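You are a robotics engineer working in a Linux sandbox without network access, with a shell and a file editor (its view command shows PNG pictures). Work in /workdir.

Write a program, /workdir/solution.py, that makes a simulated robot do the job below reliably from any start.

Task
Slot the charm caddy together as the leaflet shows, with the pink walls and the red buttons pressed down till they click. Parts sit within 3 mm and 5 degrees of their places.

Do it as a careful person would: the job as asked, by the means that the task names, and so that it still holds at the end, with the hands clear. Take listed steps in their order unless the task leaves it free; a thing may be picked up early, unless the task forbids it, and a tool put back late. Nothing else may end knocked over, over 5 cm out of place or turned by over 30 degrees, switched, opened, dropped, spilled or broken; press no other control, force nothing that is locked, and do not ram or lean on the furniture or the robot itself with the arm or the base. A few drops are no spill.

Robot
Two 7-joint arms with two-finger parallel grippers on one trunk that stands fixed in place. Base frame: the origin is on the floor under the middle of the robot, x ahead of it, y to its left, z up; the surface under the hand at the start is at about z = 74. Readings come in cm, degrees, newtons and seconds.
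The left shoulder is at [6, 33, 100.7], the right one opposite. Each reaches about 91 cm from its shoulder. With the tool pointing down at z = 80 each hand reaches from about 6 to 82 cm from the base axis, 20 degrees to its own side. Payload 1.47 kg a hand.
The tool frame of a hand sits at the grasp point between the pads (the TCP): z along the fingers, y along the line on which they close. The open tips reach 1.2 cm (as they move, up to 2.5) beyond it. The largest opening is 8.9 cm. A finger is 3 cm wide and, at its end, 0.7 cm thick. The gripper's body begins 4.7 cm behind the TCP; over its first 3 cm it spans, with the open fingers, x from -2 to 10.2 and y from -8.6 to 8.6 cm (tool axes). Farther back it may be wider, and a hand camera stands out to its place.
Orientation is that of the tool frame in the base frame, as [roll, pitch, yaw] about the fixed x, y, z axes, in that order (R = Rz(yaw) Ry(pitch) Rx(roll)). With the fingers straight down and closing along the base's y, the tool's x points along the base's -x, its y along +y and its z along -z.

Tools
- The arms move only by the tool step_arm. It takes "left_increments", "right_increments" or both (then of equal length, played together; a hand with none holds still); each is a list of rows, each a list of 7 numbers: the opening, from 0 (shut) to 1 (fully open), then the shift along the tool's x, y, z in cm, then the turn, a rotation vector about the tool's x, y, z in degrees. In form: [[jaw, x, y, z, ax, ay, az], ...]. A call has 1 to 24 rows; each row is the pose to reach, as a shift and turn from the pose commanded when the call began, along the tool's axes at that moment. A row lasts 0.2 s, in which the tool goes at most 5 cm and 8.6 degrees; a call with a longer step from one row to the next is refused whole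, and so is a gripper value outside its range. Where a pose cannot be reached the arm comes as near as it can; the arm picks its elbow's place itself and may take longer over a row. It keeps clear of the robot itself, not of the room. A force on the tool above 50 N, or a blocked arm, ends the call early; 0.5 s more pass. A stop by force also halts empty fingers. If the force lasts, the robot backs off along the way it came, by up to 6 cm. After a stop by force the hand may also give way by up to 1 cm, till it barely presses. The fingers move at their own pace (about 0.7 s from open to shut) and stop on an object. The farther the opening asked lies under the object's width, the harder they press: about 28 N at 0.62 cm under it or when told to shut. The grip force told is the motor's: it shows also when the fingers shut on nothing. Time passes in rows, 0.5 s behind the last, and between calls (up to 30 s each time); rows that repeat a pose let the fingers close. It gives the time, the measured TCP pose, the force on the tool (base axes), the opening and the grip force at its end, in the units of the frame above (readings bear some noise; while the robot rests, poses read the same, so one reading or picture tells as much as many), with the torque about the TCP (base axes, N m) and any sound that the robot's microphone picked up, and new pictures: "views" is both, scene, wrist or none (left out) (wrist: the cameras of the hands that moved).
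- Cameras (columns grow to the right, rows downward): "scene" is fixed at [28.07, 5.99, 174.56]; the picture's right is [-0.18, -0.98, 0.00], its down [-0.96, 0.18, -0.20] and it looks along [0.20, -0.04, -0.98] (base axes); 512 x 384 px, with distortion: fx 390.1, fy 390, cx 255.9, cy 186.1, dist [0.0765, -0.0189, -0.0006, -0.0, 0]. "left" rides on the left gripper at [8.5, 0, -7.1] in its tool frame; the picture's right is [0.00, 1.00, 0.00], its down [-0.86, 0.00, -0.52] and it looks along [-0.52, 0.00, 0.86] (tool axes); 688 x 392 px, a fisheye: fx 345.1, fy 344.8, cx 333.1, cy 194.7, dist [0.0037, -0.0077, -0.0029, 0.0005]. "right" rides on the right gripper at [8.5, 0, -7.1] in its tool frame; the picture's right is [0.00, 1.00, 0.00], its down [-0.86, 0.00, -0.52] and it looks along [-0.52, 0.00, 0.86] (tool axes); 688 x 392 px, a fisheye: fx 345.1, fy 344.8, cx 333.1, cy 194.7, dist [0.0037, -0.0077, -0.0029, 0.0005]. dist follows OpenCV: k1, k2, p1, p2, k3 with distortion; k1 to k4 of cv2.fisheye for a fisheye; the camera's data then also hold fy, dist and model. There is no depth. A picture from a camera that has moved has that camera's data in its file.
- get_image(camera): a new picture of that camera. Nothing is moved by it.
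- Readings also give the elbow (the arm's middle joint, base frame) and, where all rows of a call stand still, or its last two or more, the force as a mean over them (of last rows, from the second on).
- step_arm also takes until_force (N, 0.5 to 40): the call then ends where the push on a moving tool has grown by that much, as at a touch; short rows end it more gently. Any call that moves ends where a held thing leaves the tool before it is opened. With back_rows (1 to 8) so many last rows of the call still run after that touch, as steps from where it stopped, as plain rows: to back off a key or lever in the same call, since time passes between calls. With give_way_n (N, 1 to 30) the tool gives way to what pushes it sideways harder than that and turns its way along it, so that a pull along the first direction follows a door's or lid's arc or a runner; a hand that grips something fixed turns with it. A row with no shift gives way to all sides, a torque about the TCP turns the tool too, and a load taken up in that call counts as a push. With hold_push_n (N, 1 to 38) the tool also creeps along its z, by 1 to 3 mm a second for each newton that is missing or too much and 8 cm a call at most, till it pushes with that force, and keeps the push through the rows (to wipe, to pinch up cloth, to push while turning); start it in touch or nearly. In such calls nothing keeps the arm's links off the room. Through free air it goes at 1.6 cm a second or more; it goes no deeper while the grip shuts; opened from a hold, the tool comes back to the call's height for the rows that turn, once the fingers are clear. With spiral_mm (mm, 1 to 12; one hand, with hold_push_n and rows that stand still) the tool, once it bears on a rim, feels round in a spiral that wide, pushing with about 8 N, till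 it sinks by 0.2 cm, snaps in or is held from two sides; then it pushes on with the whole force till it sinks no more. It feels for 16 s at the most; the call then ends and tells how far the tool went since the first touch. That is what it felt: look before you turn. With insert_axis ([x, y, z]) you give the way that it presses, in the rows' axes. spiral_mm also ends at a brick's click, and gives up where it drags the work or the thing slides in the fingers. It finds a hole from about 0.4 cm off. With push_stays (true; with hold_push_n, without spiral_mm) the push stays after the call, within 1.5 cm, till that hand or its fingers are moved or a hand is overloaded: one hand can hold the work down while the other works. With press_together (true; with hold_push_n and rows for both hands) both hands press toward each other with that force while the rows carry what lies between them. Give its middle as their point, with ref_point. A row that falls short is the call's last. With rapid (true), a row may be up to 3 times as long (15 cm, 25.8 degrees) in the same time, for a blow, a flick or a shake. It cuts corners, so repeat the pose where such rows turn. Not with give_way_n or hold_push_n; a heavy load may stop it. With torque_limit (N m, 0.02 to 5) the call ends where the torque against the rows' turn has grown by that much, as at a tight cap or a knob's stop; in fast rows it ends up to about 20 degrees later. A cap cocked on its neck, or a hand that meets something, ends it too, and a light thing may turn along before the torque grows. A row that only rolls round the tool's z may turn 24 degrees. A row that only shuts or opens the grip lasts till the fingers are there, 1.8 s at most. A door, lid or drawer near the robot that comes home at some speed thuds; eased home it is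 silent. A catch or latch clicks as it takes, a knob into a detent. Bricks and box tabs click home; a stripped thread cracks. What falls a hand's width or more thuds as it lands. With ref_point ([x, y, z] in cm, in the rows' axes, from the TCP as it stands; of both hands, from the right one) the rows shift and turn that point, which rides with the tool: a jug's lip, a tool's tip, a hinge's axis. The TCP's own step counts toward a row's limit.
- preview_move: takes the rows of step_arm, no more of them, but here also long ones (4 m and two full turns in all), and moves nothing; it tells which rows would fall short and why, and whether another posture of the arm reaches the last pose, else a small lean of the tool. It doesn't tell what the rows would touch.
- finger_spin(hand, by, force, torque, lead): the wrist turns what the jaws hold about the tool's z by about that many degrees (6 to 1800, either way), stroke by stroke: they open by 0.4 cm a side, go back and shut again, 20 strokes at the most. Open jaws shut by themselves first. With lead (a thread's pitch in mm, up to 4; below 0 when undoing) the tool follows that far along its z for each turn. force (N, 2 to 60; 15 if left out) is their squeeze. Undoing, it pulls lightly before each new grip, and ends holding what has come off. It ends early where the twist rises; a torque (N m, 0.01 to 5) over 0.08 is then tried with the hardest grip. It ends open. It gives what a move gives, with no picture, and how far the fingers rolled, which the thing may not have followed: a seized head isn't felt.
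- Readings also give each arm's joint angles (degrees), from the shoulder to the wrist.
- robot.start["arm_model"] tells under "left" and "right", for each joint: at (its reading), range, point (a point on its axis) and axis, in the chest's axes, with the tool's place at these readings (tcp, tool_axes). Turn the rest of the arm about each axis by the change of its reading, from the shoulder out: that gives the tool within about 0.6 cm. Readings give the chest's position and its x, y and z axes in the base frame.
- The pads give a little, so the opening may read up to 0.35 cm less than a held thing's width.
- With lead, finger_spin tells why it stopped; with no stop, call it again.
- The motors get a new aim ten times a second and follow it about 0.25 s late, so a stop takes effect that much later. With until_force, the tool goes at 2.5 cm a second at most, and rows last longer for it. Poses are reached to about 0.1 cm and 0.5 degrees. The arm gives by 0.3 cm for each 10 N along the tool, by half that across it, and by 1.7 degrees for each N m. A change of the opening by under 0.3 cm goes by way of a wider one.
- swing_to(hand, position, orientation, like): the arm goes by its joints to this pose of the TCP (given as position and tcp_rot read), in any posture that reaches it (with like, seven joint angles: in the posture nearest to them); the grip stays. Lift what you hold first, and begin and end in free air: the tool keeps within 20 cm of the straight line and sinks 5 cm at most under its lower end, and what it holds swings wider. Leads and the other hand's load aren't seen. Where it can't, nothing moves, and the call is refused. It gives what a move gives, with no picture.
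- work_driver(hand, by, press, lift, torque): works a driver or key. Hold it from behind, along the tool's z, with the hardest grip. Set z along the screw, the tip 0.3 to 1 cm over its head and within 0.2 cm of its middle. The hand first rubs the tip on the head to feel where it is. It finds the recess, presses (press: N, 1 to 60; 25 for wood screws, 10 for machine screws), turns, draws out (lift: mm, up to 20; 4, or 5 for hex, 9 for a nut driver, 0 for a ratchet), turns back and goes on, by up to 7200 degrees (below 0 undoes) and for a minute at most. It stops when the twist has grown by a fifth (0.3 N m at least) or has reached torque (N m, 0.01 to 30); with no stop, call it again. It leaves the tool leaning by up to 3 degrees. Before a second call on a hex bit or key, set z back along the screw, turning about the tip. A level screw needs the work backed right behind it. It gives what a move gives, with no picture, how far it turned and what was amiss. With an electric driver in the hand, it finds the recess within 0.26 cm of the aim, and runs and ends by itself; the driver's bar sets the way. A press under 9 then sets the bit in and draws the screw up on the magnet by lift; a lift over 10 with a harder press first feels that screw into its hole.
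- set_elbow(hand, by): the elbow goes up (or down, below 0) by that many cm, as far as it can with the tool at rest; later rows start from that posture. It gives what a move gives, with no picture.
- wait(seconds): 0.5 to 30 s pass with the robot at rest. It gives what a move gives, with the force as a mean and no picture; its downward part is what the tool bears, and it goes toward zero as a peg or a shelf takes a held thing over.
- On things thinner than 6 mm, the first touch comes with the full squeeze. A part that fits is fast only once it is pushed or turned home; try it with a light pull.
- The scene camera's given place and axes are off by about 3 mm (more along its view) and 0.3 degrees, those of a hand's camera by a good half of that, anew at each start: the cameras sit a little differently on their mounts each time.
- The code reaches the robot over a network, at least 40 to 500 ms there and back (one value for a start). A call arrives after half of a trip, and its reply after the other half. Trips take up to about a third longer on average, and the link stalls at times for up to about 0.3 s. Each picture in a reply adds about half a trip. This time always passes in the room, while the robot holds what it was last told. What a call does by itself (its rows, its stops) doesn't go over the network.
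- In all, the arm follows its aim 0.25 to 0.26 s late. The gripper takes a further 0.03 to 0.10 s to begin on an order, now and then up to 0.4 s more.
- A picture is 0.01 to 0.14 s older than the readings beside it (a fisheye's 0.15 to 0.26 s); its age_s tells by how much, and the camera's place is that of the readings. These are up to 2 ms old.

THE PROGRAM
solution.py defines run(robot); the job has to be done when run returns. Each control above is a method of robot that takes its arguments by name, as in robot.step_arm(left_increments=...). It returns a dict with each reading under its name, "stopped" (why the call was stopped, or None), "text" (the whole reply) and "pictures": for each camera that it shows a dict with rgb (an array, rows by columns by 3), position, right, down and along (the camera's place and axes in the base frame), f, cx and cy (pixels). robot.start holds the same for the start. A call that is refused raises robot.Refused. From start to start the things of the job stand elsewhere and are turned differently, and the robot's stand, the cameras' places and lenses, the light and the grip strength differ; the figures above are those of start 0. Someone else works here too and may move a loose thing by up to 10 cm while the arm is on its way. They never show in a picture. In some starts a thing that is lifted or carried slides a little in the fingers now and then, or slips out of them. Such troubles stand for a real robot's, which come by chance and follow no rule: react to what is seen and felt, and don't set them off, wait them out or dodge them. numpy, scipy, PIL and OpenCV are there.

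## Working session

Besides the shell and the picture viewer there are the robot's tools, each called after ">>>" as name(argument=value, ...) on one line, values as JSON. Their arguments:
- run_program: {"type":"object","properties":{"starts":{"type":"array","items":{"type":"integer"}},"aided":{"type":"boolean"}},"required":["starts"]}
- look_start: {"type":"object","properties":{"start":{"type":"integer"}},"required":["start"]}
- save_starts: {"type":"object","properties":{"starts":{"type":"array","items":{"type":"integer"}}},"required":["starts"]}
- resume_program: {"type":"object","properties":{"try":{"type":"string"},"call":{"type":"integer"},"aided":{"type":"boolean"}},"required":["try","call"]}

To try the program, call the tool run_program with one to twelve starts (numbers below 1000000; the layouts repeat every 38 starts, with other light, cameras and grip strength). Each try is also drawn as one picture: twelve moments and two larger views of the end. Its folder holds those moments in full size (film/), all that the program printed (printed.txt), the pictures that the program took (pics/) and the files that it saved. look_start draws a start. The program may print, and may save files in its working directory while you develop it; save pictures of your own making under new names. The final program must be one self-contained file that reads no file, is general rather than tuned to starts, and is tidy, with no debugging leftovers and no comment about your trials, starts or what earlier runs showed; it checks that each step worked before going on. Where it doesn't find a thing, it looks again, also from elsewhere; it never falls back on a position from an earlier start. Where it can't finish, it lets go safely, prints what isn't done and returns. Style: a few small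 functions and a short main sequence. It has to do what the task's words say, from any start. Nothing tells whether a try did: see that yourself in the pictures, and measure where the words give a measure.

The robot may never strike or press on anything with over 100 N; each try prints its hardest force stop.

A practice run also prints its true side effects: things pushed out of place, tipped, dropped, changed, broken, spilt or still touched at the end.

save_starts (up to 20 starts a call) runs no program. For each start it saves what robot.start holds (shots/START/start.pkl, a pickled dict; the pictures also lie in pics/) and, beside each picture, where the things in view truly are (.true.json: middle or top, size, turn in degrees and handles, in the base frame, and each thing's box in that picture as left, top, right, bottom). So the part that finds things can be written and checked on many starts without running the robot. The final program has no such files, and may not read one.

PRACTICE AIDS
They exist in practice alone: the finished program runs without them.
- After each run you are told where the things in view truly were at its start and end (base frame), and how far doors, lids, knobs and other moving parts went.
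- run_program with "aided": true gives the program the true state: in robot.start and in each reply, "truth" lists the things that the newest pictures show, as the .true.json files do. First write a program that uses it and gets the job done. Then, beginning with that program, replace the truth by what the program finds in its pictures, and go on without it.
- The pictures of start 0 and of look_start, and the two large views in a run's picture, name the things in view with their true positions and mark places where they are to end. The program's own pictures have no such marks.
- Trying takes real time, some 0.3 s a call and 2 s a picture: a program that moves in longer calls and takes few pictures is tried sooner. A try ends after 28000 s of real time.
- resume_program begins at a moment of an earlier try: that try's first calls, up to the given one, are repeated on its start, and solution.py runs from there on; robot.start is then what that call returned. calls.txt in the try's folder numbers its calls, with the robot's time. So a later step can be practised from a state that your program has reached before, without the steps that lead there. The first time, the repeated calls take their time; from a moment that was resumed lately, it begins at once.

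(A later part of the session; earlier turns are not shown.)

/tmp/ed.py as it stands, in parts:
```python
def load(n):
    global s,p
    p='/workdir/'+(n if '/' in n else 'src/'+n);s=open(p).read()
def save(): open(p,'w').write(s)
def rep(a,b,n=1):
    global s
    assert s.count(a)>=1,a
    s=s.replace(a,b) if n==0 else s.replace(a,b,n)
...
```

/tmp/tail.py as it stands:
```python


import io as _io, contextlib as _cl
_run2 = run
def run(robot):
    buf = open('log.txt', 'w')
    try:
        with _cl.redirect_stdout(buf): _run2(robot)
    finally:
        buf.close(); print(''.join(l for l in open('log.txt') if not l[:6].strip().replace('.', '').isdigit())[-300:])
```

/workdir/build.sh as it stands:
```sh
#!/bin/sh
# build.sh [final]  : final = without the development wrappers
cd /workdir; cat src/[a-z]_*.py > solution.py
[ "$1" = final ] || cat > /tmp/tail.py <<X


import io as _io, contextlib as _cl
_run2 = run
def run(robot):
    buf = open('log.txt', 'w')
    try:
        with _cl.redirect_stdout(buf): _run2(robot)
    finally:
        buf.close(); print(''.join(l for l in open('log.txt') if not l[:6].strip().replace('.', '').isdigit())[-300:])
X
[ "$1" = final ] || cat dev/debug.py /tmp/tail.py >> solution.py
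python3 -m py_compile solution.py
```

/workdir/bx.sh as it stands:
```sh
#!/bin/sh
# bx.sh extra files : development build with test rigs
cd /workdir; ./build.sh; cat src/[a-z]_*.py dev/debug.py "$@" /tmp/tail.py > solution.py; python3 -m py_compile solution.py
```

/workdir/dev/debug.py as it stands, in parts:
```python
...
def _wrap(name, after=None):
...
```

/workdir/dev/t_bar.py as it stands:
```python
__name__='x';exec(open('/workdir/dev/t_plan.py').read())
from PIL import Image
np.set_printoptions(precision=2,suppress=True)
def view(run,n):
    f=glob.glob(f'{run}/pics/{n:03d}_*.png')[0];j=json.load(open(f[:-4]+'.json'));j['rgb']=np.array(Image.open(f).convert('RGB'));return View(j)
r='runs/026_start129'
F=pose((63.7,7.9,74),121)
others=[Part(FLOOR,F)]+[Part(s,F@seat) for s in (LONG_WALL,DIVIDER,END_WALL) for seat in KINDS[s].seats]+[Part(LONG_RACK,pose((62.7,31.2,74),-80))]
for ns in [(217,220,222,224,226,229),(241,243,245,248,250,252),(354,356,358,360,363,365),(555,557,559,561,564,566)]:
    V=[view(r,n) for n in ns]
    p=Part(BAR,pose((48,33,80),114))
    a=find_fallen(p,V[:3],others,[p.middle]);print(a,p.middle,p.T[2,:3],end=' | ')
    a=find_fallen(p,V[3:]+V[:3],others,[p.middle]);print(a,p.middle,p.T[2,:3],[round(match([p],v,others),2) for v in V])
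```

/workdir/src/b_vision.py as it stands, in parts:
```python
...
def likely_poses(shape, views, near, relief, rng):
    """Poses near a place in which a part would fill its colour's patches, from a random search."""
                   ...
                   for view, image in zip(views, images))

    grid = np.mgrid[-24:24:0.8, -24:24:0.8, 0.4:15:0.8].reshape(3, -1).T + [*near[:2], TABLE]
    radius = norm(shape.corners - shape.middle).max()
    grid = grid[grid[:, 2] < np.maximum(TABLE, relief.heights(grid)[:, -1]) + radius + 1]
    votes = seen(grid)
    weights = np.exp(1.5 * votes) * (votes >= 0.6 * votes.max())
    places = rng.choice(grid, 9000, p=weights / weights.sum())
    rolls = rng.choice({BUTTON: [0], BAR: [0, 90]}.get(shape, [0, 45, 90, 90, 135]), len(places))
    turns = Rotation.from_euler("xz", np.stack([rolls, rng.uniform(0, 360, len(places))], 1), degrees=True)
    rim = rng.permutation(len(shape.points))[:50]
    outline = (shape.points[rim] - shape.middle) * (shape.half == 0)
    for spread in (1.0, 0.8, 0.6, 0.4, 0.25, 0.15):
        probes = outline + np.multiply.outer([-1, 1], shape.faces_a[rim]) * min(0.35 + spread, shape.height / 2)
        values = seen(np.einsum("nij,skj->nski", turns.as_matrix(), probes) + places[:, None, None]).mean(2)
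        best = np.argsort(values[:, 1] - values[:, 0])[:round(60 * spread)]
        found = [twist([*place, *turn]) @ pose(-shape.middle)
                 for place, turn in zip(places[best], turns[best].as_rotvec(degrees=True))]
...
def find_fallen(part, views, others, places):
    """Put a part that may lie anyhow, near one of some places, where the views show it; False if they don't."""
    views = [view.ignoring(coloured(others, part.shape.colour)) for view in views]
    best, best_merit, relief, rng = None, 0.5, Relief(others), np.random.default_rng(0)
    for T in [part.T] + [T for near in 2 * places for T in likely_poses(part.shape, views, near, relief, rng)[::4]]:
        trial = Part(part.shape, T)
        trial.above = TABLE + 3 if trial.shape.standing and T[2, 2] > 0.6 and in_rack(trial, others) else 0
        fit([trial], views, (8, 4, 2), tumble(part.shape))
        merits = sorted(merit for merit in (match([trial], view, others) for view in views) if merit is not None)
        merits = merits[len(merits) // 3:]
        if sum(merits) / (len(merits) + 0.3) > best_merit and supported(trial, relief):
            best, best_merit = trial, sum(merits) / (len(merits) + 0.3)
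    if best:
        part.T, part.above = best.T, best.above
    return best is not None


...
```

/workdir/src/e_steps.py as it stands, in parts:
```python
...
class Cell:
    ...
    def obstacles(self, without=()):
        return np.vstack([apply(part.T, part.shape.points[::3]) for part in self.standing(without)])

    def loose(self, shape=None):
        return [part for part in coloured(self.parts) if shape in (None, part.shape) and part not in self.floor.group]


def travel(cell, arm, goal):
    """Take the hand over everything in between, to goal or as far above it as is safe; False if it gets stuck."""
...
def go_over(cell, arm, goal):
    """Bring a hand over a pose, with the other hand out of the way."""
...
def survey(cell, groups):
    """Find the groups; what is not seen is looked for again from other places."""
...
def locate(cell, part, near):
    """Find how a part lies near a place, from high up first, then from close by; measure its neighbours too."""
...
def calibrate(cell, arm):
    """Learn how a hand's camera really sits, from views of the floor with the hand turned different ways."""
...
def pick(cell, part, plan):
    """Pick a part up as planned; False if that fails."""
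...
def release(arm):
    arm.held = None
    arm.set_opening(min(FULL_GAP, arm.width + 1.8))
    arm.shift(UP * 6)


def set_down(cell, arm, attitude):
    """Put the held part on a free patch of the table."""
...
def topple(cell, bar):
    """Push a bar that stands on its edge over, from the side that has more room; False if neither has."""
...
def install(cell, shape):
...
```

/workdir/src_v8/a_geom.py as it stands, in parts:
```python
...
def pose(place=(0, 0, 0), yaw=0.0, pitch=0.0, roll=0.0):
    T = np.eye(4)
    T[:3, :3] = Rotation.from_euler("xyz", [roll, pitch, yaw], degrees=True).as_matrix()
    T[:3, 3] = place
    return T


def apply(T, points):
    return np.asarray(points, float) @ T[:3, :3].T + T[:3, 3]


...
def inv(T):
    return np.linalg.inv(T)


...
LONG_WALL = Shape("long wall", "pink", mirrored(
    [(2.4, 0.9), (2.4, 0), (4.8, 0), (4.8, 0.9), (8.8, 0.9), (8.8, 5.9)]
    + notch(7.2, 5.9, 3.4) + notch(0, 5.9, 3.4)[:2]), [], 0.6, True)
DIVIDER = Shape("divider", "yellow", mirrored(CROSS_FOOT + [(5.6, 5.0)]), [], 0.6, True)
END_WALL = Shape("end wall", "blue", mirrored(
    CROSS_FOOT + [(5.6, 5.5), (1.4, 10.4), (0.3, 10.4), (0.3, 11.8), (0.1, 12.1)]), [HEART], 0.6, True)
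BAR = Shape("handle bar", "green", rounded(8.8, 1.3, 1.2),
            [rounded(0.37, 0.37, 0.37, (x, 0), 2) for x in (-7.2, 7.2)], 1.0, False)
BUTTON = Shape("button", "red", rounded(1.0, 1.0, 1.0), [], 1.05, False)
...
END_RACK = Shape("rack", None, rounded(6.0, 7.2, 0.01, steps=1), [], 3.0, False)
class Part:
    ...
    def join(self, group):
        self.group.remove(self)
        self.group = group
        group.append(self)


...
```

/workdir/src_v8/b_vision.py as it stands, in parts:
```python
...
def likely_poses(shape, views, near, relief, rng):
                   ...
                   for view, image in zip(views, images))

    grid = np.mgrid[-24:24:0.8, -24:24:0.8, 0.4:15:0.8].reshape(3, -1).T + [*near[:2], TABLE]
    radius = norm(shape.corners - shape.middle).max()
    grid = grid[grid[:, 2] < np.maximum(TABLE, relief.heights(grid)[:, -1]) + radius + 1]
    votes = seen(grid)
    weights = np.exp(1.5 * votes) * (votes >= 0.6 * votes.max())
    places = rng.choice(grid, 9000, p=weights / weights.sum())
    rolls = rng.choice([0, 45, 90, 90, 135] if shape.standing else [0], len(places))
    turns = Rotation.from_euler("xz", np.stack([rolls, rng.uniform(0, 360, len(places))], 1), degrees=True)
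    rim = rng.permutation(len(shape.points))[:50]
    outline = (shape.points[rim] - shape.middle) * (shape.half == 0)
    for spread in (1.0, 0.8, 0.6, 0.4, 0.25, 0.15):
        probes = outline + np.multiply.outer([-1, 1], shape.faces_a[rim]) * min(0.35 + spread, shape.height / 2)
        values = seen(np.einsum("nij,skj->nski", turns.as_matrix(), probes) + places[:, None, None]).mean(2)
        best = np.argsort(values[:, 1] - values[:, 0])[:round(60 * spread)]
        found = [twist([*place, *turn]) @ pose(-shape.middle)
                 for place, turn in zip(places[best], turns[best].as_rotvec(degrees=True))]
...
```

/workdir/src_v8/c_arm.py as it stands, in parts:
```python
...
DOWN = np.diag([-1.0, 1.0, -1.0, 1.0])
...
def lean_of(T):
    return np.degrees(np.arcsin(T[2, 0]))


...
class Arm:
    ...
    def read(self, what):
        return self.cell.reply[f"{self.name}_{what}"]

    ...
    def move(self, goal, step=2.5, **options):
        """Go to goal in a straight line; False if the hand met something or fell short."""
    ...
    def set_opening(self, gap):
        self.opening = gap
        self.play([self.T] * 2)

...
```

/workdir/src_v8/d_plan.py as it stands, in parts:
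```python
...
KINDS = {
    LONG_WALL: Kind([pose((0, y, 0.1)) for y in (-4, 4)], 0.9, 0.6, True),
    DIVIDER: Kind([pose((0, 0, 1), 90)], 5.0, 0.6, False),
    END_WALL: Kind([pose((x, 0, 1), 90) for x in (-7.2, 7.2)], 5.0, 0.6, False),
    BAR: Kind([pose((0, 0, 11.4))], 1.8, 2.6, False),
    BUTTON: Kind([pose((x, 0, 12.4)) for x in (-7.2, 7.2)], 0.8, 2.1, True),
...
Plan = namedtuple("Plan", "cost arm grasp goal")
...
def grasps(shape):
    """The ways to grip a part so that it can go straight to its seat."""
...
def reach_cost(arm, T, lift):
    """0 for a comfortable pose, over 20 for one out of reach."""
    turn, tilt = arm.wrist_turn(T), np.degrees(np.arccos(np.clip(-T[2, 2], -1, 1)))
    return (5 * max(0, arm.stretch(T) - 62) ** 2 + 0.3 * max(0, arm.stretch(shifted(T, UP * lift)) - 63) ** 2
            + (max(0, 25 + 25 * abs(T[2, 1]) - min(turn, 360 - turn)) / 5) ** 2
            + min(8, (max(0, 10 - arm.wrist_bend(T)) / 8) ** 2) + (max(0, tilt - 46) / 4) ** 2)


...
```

```bash
cd /workdir && python3 - <<'E'
exec(open('/tmp/ed.py').read())
load('b_vision.py')
rep('''    rolls = rng.choice({BUTTON: [0], BAR: [0, 90]}.get(shape, [0, 45, 90, 90, 135]), len(places))
''','''    rolls = rng.choice([0, 45, 90, 90, 135] if shape.standing else [0], len(places))
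''')
rep('''    for T in [part.T] + [T for near in 2 * places for T in likely_poses(part.shape, views, near, relief, rng)[::4]]:
''','''    guesses = [T for near in 2 * places for T in likely_poses(part.shape, views, near, relief, rng)[::4]]
    if part.shape is BAR:
        guesses += [T @ pose(BAR.middle, roll=90) @ pose(-BAR.middle) for T in guesses]
    for T in [part.T] + guesses:
''')
save()
E
python3 dev/t_bar.py; python3 dev/t_loc.py runs/024_* runs/016_* runs/015_* 2>&1 | grep -E "bar|Error"
```

```text
True [48.83 33.28 74.94] [-0.  1.  0.] | True [48.82 33.24 75.05] [-0.  1.  0.] [np.float64(0.98), np.float64(0.89), np.float64(0.97), np.float64(0.94), np.float64(0.93), np.float64(0.93)]
True [48.59 33.19 74.91] [-0.  1.  0.] | True [48.63 33.13 75.  ] [ 0.  1. -0.] [np.float64(0.98), np.float64(0.9), np.float64(0.96), np.float64(0.95), np.float64(0.92), np.float64(0.93)]
True [49.   33.4  74.96] [-0.01  1.    0.  ] | True [49.02 33.36 75.03] [-0.  1.  0.] [np.float64(0.97), np.float64(0.91), np.float64(0.97), np.float64(0.89), np.float64(0.93), np.float64(0.92)]
True [49.77 33.55 74.94] [-0.  1.  0.] | True [49.78 33.52 75.05] [-0.  1.  0.] [np.float64(0.98), np.float64(0.89), np.float64(0.96), np.float64(0.95), np.float64(0.93), np.float64(0.93)]
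024_start13 handle bar True stage 1 [41.13  2.24 74.42] err 0.12 tilt 0/0  3s
024_start14 handle bar True stage 1 [45.22  4.03 74.5 ] err 0.04 tilt 0/0  4s
024_start15 handle bar True stage 1 [48.5  31.98 74.61] err 0.12 tilt 0/0  4s
024_start32 handle bar True stage 1 [45.03 18.33 74.51] err 0.07 tilt 0/0  4s
016_start13 handle bar False stage 1 [ 32.09  41.84 101.15] err 44.58 tilt 0/0  3s
016_start14 handle bar True stage 1 [45.15  3.88 74.37] err 0.16 tilt 0/0  4s
```

```bash
cd /workdir && cat > dev/x_bar.py <<'E'

# ---- test rig: go on from a state in which the bar has fallen
def assemble(cell):
    F = pose((63.7, 7.9, 74), 121)
    cell.floor.T = F
    for s in (LONG_WALL, DIVIDER, END_WALL):
        for seat in KINDS[s].seats:
            p = cell.loose(s)[0]; p.T, p.above = F @ seat, 0; p.join(cell.floor.group)
    cell.long_rack.T = pose((62.7, 31.2, 74), -80)
    [p for p in cell.parts if p.shape is END_RACK][0].T = pose((69.1, -12.4, 74), -10)
    for p, xy in zip(cell.loose(BUTTON), ((43.6, -3.7), (80.3, -20.3))): p.T = pose((*xy, 74))
    bar = cell.loose(BAR)[0]; bar.T = pose((47.6, 33, 74), 114); bar.handled = bar.doubtful = True
    cell.back = 85; cell.bench = cv2.convexHull(cell.obstacles()[:, :2].astype(np.float32))
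    for arm in cell.arms[::-1]: calibrate(cell, arm)
    install(cell, BAR)
_wrap('topple', lambda r, *a: r)
_run3 = run
def run(robot):
    print(sorted(robot.start))
    _run3(robot)
E
./bx.sh dev/x_bar.py
```

```text
(no output)
```

>>> resume_program(try="026_start129", call=210, aided=true)

```text
start 129: the program ran to its end; ended at 622 s after 54 calls; force stops 0; side effects: none; picture: runs/027_start129/film.png
truly, at the start (base frame, cm): caddy floor middle [63.5, 8.1, 74.5], turned 120.0 degrees; divider middle [69.1, -12.4, 77.7], turned -100.0 degrees; end wall middle [68.2, -17.3, 81.3], turned -100.0 degrees; end wall middle [70.0, -7.5, 81.3], turned -100.0 degrees; handle bar middle [47.6, 33.0, 74.5], turned 114.0 degrees; long wall middle [60.1, 30.7, 78.1], turned -80.0 degrees; long wall middle [65.0, 31.6, 78.1], turned -80.0 degrees; locking button middle [43.6, -3.7, 74.7], turned 117.0 degrees; locking button middle [80.3, -20.3, 74.7], turned 66.0 degrees; flower head middle [58.1, -57.7, 74.6], turned -59.0 degrees; slotted block middle [62.5, 31.2, 75.5], turned -80.0 degrees; flower head middle [58.2, -49.0, 74.6], turned 3.0 degrees; flower head middle [67.2, -57.3, 74.6], turned 34.0 degrees; address label middle [62.3, 50.5, 81.5], turned -90.0 degrees; flower head middle [67.0, -49.2, 74.6], turned -90.0 degrees; leaf collar middle [76.0, -65.0, 74.7], turned -78.0 degrees
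truly, at the end (base frame, cm): caddy floor middle [63.7, 8.0, 74.5], turned 121.0 degrees; divider middle [63.7, 8.1, 77.5], turned -59.0 degrees; end wall middle [60.0, 14.2, 81.1], turned -59.0 degrees; end wall middle [67.4, 1.8, 81.1], turned -59.0 degrees; handle bar middle [63.7, 8.0, 86.0], turned 120.0 degrees; long wall middle [67.2, 10.1, 77.1], turned -59.0 degrees; long wall middle [60.3, 6.0, 77.1], turned -59.0 degrees; locking button middle [43.6, -3.7, 74.7], turned 117.0 degrees; locking button middle [80.3, -20.3, 74.7], turned 66.0 degrees; address label middle [62.3, 50.5, 81.5], turned -90.0 degrees; flower head middle [58.2, -49.0, 74.6], turned 3.0 degrees; flower head middle [58.1, -57.7, 74.6], turned -59.0 degrees; slotted block middle [62.7, 31.2, 75.5], turned -79.0 degrees; label feeder middle [66.1, 50.5, 77.7], turned -90.0 degrees
eft_grip_force', 'left_joint angles', 'left_moment', 'left_position', 'left_tcp_rot', 'pictures', 'right_elbow', 'right_finger_gap', 'right_force', 'right_grip_force', 'right_joint angles', 'right_moment', 'right_position', 'right_tcp_rot', 'stopped', 'taken', 'text', 'truth']
cpu 19 s, pictures 17
```

```bash
cd /workdir && grep -vE " \. [lr] |pic " runs/027_start129/log.txt | cut -c1-200 | sed -n 1,40p
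```

```text
['arm_model', 'chest axes', 'chest position', 'clock', 'left_elbow', 'left_finger_gap', 'left_force', 'left_grip_force', 'left_joint angles', 'left_moment', 'left_position', 'left_tcp_rot', 'pictures'
 471.7 > calibrate  right
 479.8   ['pictures', 'stopped', 'taken', 'text', 'truth']
 490.0   fit_mount agree 0.90
 490.0 < calibrate (array([ 0.09, -0.12,  0.4 ]), array([-0.27,  0.03,  0.15]), 'ERR[floor [-0.08  0.09  0.  ] -0.3 tilt0]')
 490.0 > calibrate  left
 498.0   set_elbow right [-165.4, 45.6, 156.6, 140.5, -16.9, 82.9, -126.2] None
 511.9   fit_mount agree 0.91
 511.9 < calibrate (array([ 0.09, -0.06,  0.48]), array([-0.33, -0.06,  0.12]), 'ERR[floor [ 0.02 -0.06  0.  ] -0.4 tilt0]')
 511.9 > install  handle bar
 511.9   > locate  handle bar 
 530.2     set_elbow left [44.4, -20.6, -30.4, 132.8, -11.4, 65.0, -99.8] None
 530.2     find_fallen True [45.26 25.83 74.52] tilt 0 ERR[handle bar [0.05 0.01 0.02] 0.0 tilt0]
 547.6     find_fallen True [45.25 25.8  74.4 ] tilt 0 ERR[handle bar [ 0.03  0.03 -0.1 ] 0.0 tilt0]
 547.6   < locate [45.25 25.8  74.51] up [ 0. -0.  1.] above 0 ERR[handle bar [0.03 0.03 0.01] 0.0 tilt0]
 547.6   choose handle bar left cost 0.0 lean -0 open 4.4 at [45.26 25.8  76.63] y129.0 in part [0.   0.   2.62] goal [63.74  8.05 88.02] y120.6
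 574.6   grip True
 574.6   > insert  left 
 581.9     lookout [ 47.67 -11.1   98.  ] y50.0 facing 0.94 apart 24
 591.8     sighting match 0.83 [63.64  7.81 74.  ] y120.9 ERR[floor [-0.13  0.15  0.  ] -0.1 tilt0] ERR[long wall [-0.14  0.23 -0.05] -0.1 tilt0]
 591.8     measure_grip same  held ERR[handle bar [0.01 0.01 0.01] -0.1 tilt0] ERR[floor [-0.02 -0.03  0.  ] -0.2 tilt0]
 596.5     lookout [ 47.67 -11.15  98.  ] y50.0 facing 0.94 apart 24
 596.5     sighting match 0.82 [63.65  7.81 74.  ] y120.8 ERR[floor [-0.14  0.14  0.  ] -0.2 tilt0] ERR[long wall [-0.14  0.23 -0.05] -0.2 tilt0]
 596.5     measure_grip same  held ERR[handle bar [-0.01  0.04 -0.04] -0.1 tilt0] ERR[floor [-0.03 -0.02  0.  ] -0.3 tilt0]
 605.6     lower 0.11
 605.6   < insert 0.1120377814332727
 609.3   > confirm  left handle bar 
 609.3     lookout [ 47.66 -11.16  98.  ] y50.0 facing 0.94 apart 24
 609.3     sighting match 0.84 [63.64  7.82 74.  ] y120.7 ERR[floor [-0.13  0.14  0.  ] -0.3 tilt0] ERR[long wall [-0.15  0.22 -0.05] -0.3 tilt0]
 609.3     match 0.9260140069038768
 609.3   < confirm True
 616.3 set_elbow left [-4.2, -41.2, -10.4, 140.6, -7.0, 80.7, -27.7] None
 622.0 set_elbow right [-168.4, 44.6, 158.3, 140.5, -15.1, 82.5, 161.9] None
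cpu 19 s, pictures 17
```

```bash
cd /workdir && cat > dev/x_bar.py <<'E'

# ---- test rig: stand the bar on its edge by a hand-over, then lay it flat
def stand_bar(cell, bar):
    L, R = cell.arms
    g = [g for g in grasps(BAR) if abs(lean_of(g.T)) < 1 and abs(abs(g.T[0, 3]) - 3.5) < 0.1 and g.opening > 4]
    plan = min((Plan(reach_cost(L, bar.T @ x.T, 5), L, x, bar.T) for x in g), key=lambda p: p.cost)
    if not pick(cell, bar, plan): return False
    TL = pose((52, 0, 100), 0, 0, -45) @ pose(yaw=180) @ DOWN @ pose((0, 0, -2.1))
    go_over(cell, L, TL)
    B = L.T @ L.grip
    along = np.sign(B[0, 3] - L.T[0, 3])
    TR = pose(apply(B, BAR.middle) + [4.5 * along, 0, 0], 0, 0, 45) @ pose(yaw=180) @ DOWN @ pose((0, 0, -1.9))
    R.opening = 3.5
    travel(cell, R, TR @ pose((0, 0, -9))); R.move(TR @ pose((0, 0, -5))); R.move(TR, 0.8, until_force=4)
    R.set_opening(0); R.held, R.grip, R.width = bar, inv(R.T) @ B, R.read('finger_gap')
    L.held = None; L.set_opening(5); L.move(L.T @ pose((0, 0, -7)))
    set_down(cell, R, DOWN @ R.grip)
    return True
def assemble(cell):
    survey(cell, cell.groups)
    cell.back = cell.obstacles()[:, 0].max() + 3
    cell.bench = cv2.convexHull(cell.obstacles()[:, :2].astype(np.float32))
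    for arm in cell.arms[::-1]: calibrate(cell, arm)
    bar = cell.loose(BAR)[0]
    for k in range(2):
        try: stand_bar(cell, bar)
        except Dropped as drop: release(drop.arm)
        for _ in range(3):
            locate(cell, bar, bar.middle)
            if abs(bar.T[2, 1]) < 0.7: break
            topple(cell, bar)
_wrap('topple', lambda r, *a: r)
E
./bx.sh dev/x_bar.py
```

```text
(no output)
```

>>> run_program(starts=[15,2], aided=true)

```text
start 15: the program ran to its end; ended at 461 s after 158 calls; force stops 0; side effects: none; picture: runs/028_start15/film.png
truly, at the start (base frame, cm): caddy floor middle [63.5, 8.1, 74.5], turned 120.0 degrees; divider middle [69.1, -12.4, 77.7], turned -100.0 degrees; end wall middle [68.2, -17.3, 81.3], turned -100.0 degrees; end wall middle [70.0, -7.5, 81.3], turned -100.0 degrees; handle bar middle [47.6, 33.0, 74.5], turned 114.0 degrees; long wall middle [60.1, 30.7, 78.1], turned -80.0 degrees; long wall middle [65.0, 31.6, 78.1], turned -80.0 degrees; locking button middle [43.6, -3.7, 74.7], turned 117.0 degrees; locking button middle [80.3, -20.3, 74.7], turned 66.0 degrees; slotted block middle [62.5, 31.2, 75.5], turned -80.0 degrees; address label middle [62.3, 50.5, 81.5], turned -90.0 degrees; label feeder middle [66.1, 50.5, 77.7], turned -90.0 degrees; flower head middle [58.1, -57.7, 74.6], turned -59.0 degrees; flower head middle [58.2, -49.0, 74.6], turned 3.0 degrees; flower head middle [67.2, -57.3, 74.6], turned 34.0 degrees; flower head middle [67.0, -49.2, 74.6], turned -90.0 degrees
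truly, at the end (base frame, cm): caddy floor middle [63.5, 8.1, 74.5], turned 120.0 degrees; divider middle [69.1, -12.4, 77.7], turned -100.0 degrees; end wall middle [68.2, -17.3, 81.3], turned -100.0 degrees; end wall middle [70.0, -7.5, 81.3], turned -100.0 degrees; handle bar middle [53.1, 0.6, 74.5], turned 120.0 degrees; long wall middle [60.1, 30.7, 78.1], turned -80.0 degrees; long wall middle [65.0, 31.6, 78.1], turned -80.0 degrees; locking button middle [43.6, -3.7, 74.7], turned 117.0 degrees; locking button middle [80.3, -20.3, 74.7], turned 66.0 degrees; address label middle [62.3, 50.5, 81.5], turned -90.0 degrees; flower head middle [58.2, -49.0, 74.6], turned 3.0 degrees; flower head middle [58.1, -57.7, 74.6], turned -59.0 degrees; slotted block middle [62.5, 31.2, 75.5], turned -80.0 degrees; label feeder middle [66.1, 50.5, 77.7], turned -90.0 degrees
cpu 75 s, pictures 35

start 2: the program ran to its end; ended at 313 s after 112 calls; force stops 0; side effects: none; picture: runs/028_start2/film.png
truly, at the start (base frame, cm): caddy floor middle [62.4, 3.9, 74.5], turned -32.0 degrees; divider middle [67.5, -19.2, 77.7], turned -73.0 degrees; end wall middle [69.0, -23.9, 81.3], turned -73.0 degrees; end wall middle [66.1, -14.4, 81.3], turned -73.0 degrees; handle bar middle [49.8, 28.8, 74.5], turned -82.0 degrees; long wall middle [61.9, 25.1, 78.1], turned -66.0 degrees; long wall middle [66.5, 27.1, 78.1], turned -66.0 degrees; locking button middle [46.2, -23.2, 74.7], turned -111.0 degrees; locking button middle [45.7, 11.5, 74.7], turned 88.0 degrees; flower head middle [58.2, -53.9, 74.6], turned 3.0 degrees; flower head middle [58.2, -62.6, 74.6], turned -59.0 degrees; slotted block middle [64.2, 26.1, 75.5], turned -66.0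 degrees; address label middle [62.3, 45.5, 81.5], turned -90.0 degrees; flower head middle [67.1, -54.2, 74.6], turned -90.0 degrees; flower head middle [67.2, -62.3, 74.6], turned 34.0 degrees; flower head middle [67.2, -45.5, 74.6], turned -28.0 degrees
truly, at the end (base frame, cm): caddy floor middle [62.4, 3.9, 74.5], turned -32.0 degrees; divider middle [67.5, -19.2, 77.7], turned -73.0 degrees; end wall middle [69.0, -23.9, 81.3], turned -73.0 degrees; end wall middle [66.1, -14.4, 81.3], turned -73.0 degrees; handle bar middle [48.7, -0.8, 74.5], turned 150.0 degrees; long wall middle [61.9, 25.1, 78.1], turned -66.0 degrees; long wall middle [66.5, 27.1, 78.1], turned -66.0 degrees; locking button middle [46.2, -23.2, 74.7], turned -111.0 degrees; locking button middle [45.7, 11.5, 74.7], turned 88.0 degrees; address label middle [62.3, 45.5, 81.5], turned -90.0 degrees; flower head middle [58.2, -53.9, 74.6], turned 3.0 degrees; label feeder middle [66.1, 45.5, 77.7], turned -90.0 degrees; flower head middle [58.2, -62.6, 74.6], turned -59.0 degrees; blue tape gun middle [59.9, 60.4, 76.9], turned 10.0 degrees
cpu 56 s, pictures 29
```

```bash
cd /workdir && for r in runs/028_*; do grep -E "topple|< locate|DROPPED|choose|lower" $r/log.txt | cut -c1-170; echo; done
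```

```text
 140.7   lower 0.00
 187.4 < locate [51.94 -0.04 75.3 ] up [-0.87 -0.5  -0.  ] above 0 ERR[handle bar [ 0.05 -0.   -0.01] -41.1 tilt90]
 187.4 > topple  handle bar
 187.4   choose handle bar left cost 0.3 lean 0 open 0.0 at [54.2   1.25 78.3 ] y78.9 in part [ 0.   3.  -2.1] goal [51.07 -0.54 78.3 ] y78.9
 187.4   choose handle bar right cost 0.3 lean 0 open 0.0 at [49.68 -1.33 78.3 ] y78.9 in part [0.  3.  3.1] goal [52.81  0.46 78.3 ] y78.9
 215.5 < topple True
 254.5 < locate [53.15  0.61 74.52] up [-0.  0.  1.] above 0 ERR[handle bar [-0.03 -0.04  0.02] -0.4 tilt0]
 330.2   lower -0.01
 377.9 < locate [51.94 -0.03 75.29] up [-0.87 -0.5   0.  ] above 0 ERR[handle bar [-0.09 -0.01  0.02] -82.6 tilt90]
 377.9 > topple  handle bar
 377.9   choose handle bar left cost 0.3 lean -0 open 0.0 at [54.2   1.26 78.29] y-97.6 in part [-0.   3.  -2.1] goal [51.07 -0.53 78.29] y-97.6
 377.9   choose handle bar right cost 0.3 lean 0 open 0.0 at [49.68 -1.32 78.29] y-142.6 in part [-0.   3.   3.1] goal [52.81  0.46 78.29] y-142.6
 404.1 < topple True
 444.6 < locate [53.14  0.54 74.52] up [-0.  0.  1.] above 0 ERR[handle bar [-0.07 -0.01  0.02] -0.0 tilt0]

  87.0 DROPPED [49.3  32.34 79.56] stopped in row 6 (left hand): the held thing left the tool; the commanded pose is now the measured one None
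 122.1 < locate [49.89 29.03 74.51] up [-0.  0.  1.] above 0 ERR[handle bar [ 0.02 -0.09  0.01] -0.5 tilt0]
 195.3   lower -0.05
 231.1 < locate [47.9  -2.   75.29] up [0.51 0.86 0.  ] above 0 ERR[handle bar [ 0.08 -0.01 -0.05] -13.1 tilt90]
 231.1 > topple  handle bar
 231.1   choose handle bar right cost 0.3 lean -0 open 0.0 at [46.58 -4.24 78.29] y-178.1 in part [-0.   3.  -2.1] goal [48.41 -1.14 78.29] y-178.1
 231.1   choose handle bar left cost 0.4 lean -0 open 0.0 at [49.22  0.24 78.29] y136.9 in part [-0.   3.   3.1] goal [47.39 -2.87 78.29] y136.9
 255.1 < topple True
 299.1 < locate [48.65 -0.85 74.51] up [-0.  0.  1.] above 0 ERR[handle bar [-0.02 -0.07  0.01] -0.5 tilt0]
```

```bash
cd /workdir && rm -rf src_v9 && cp -r src src_v9 && ./build.sh
```

```text
(no output)
```

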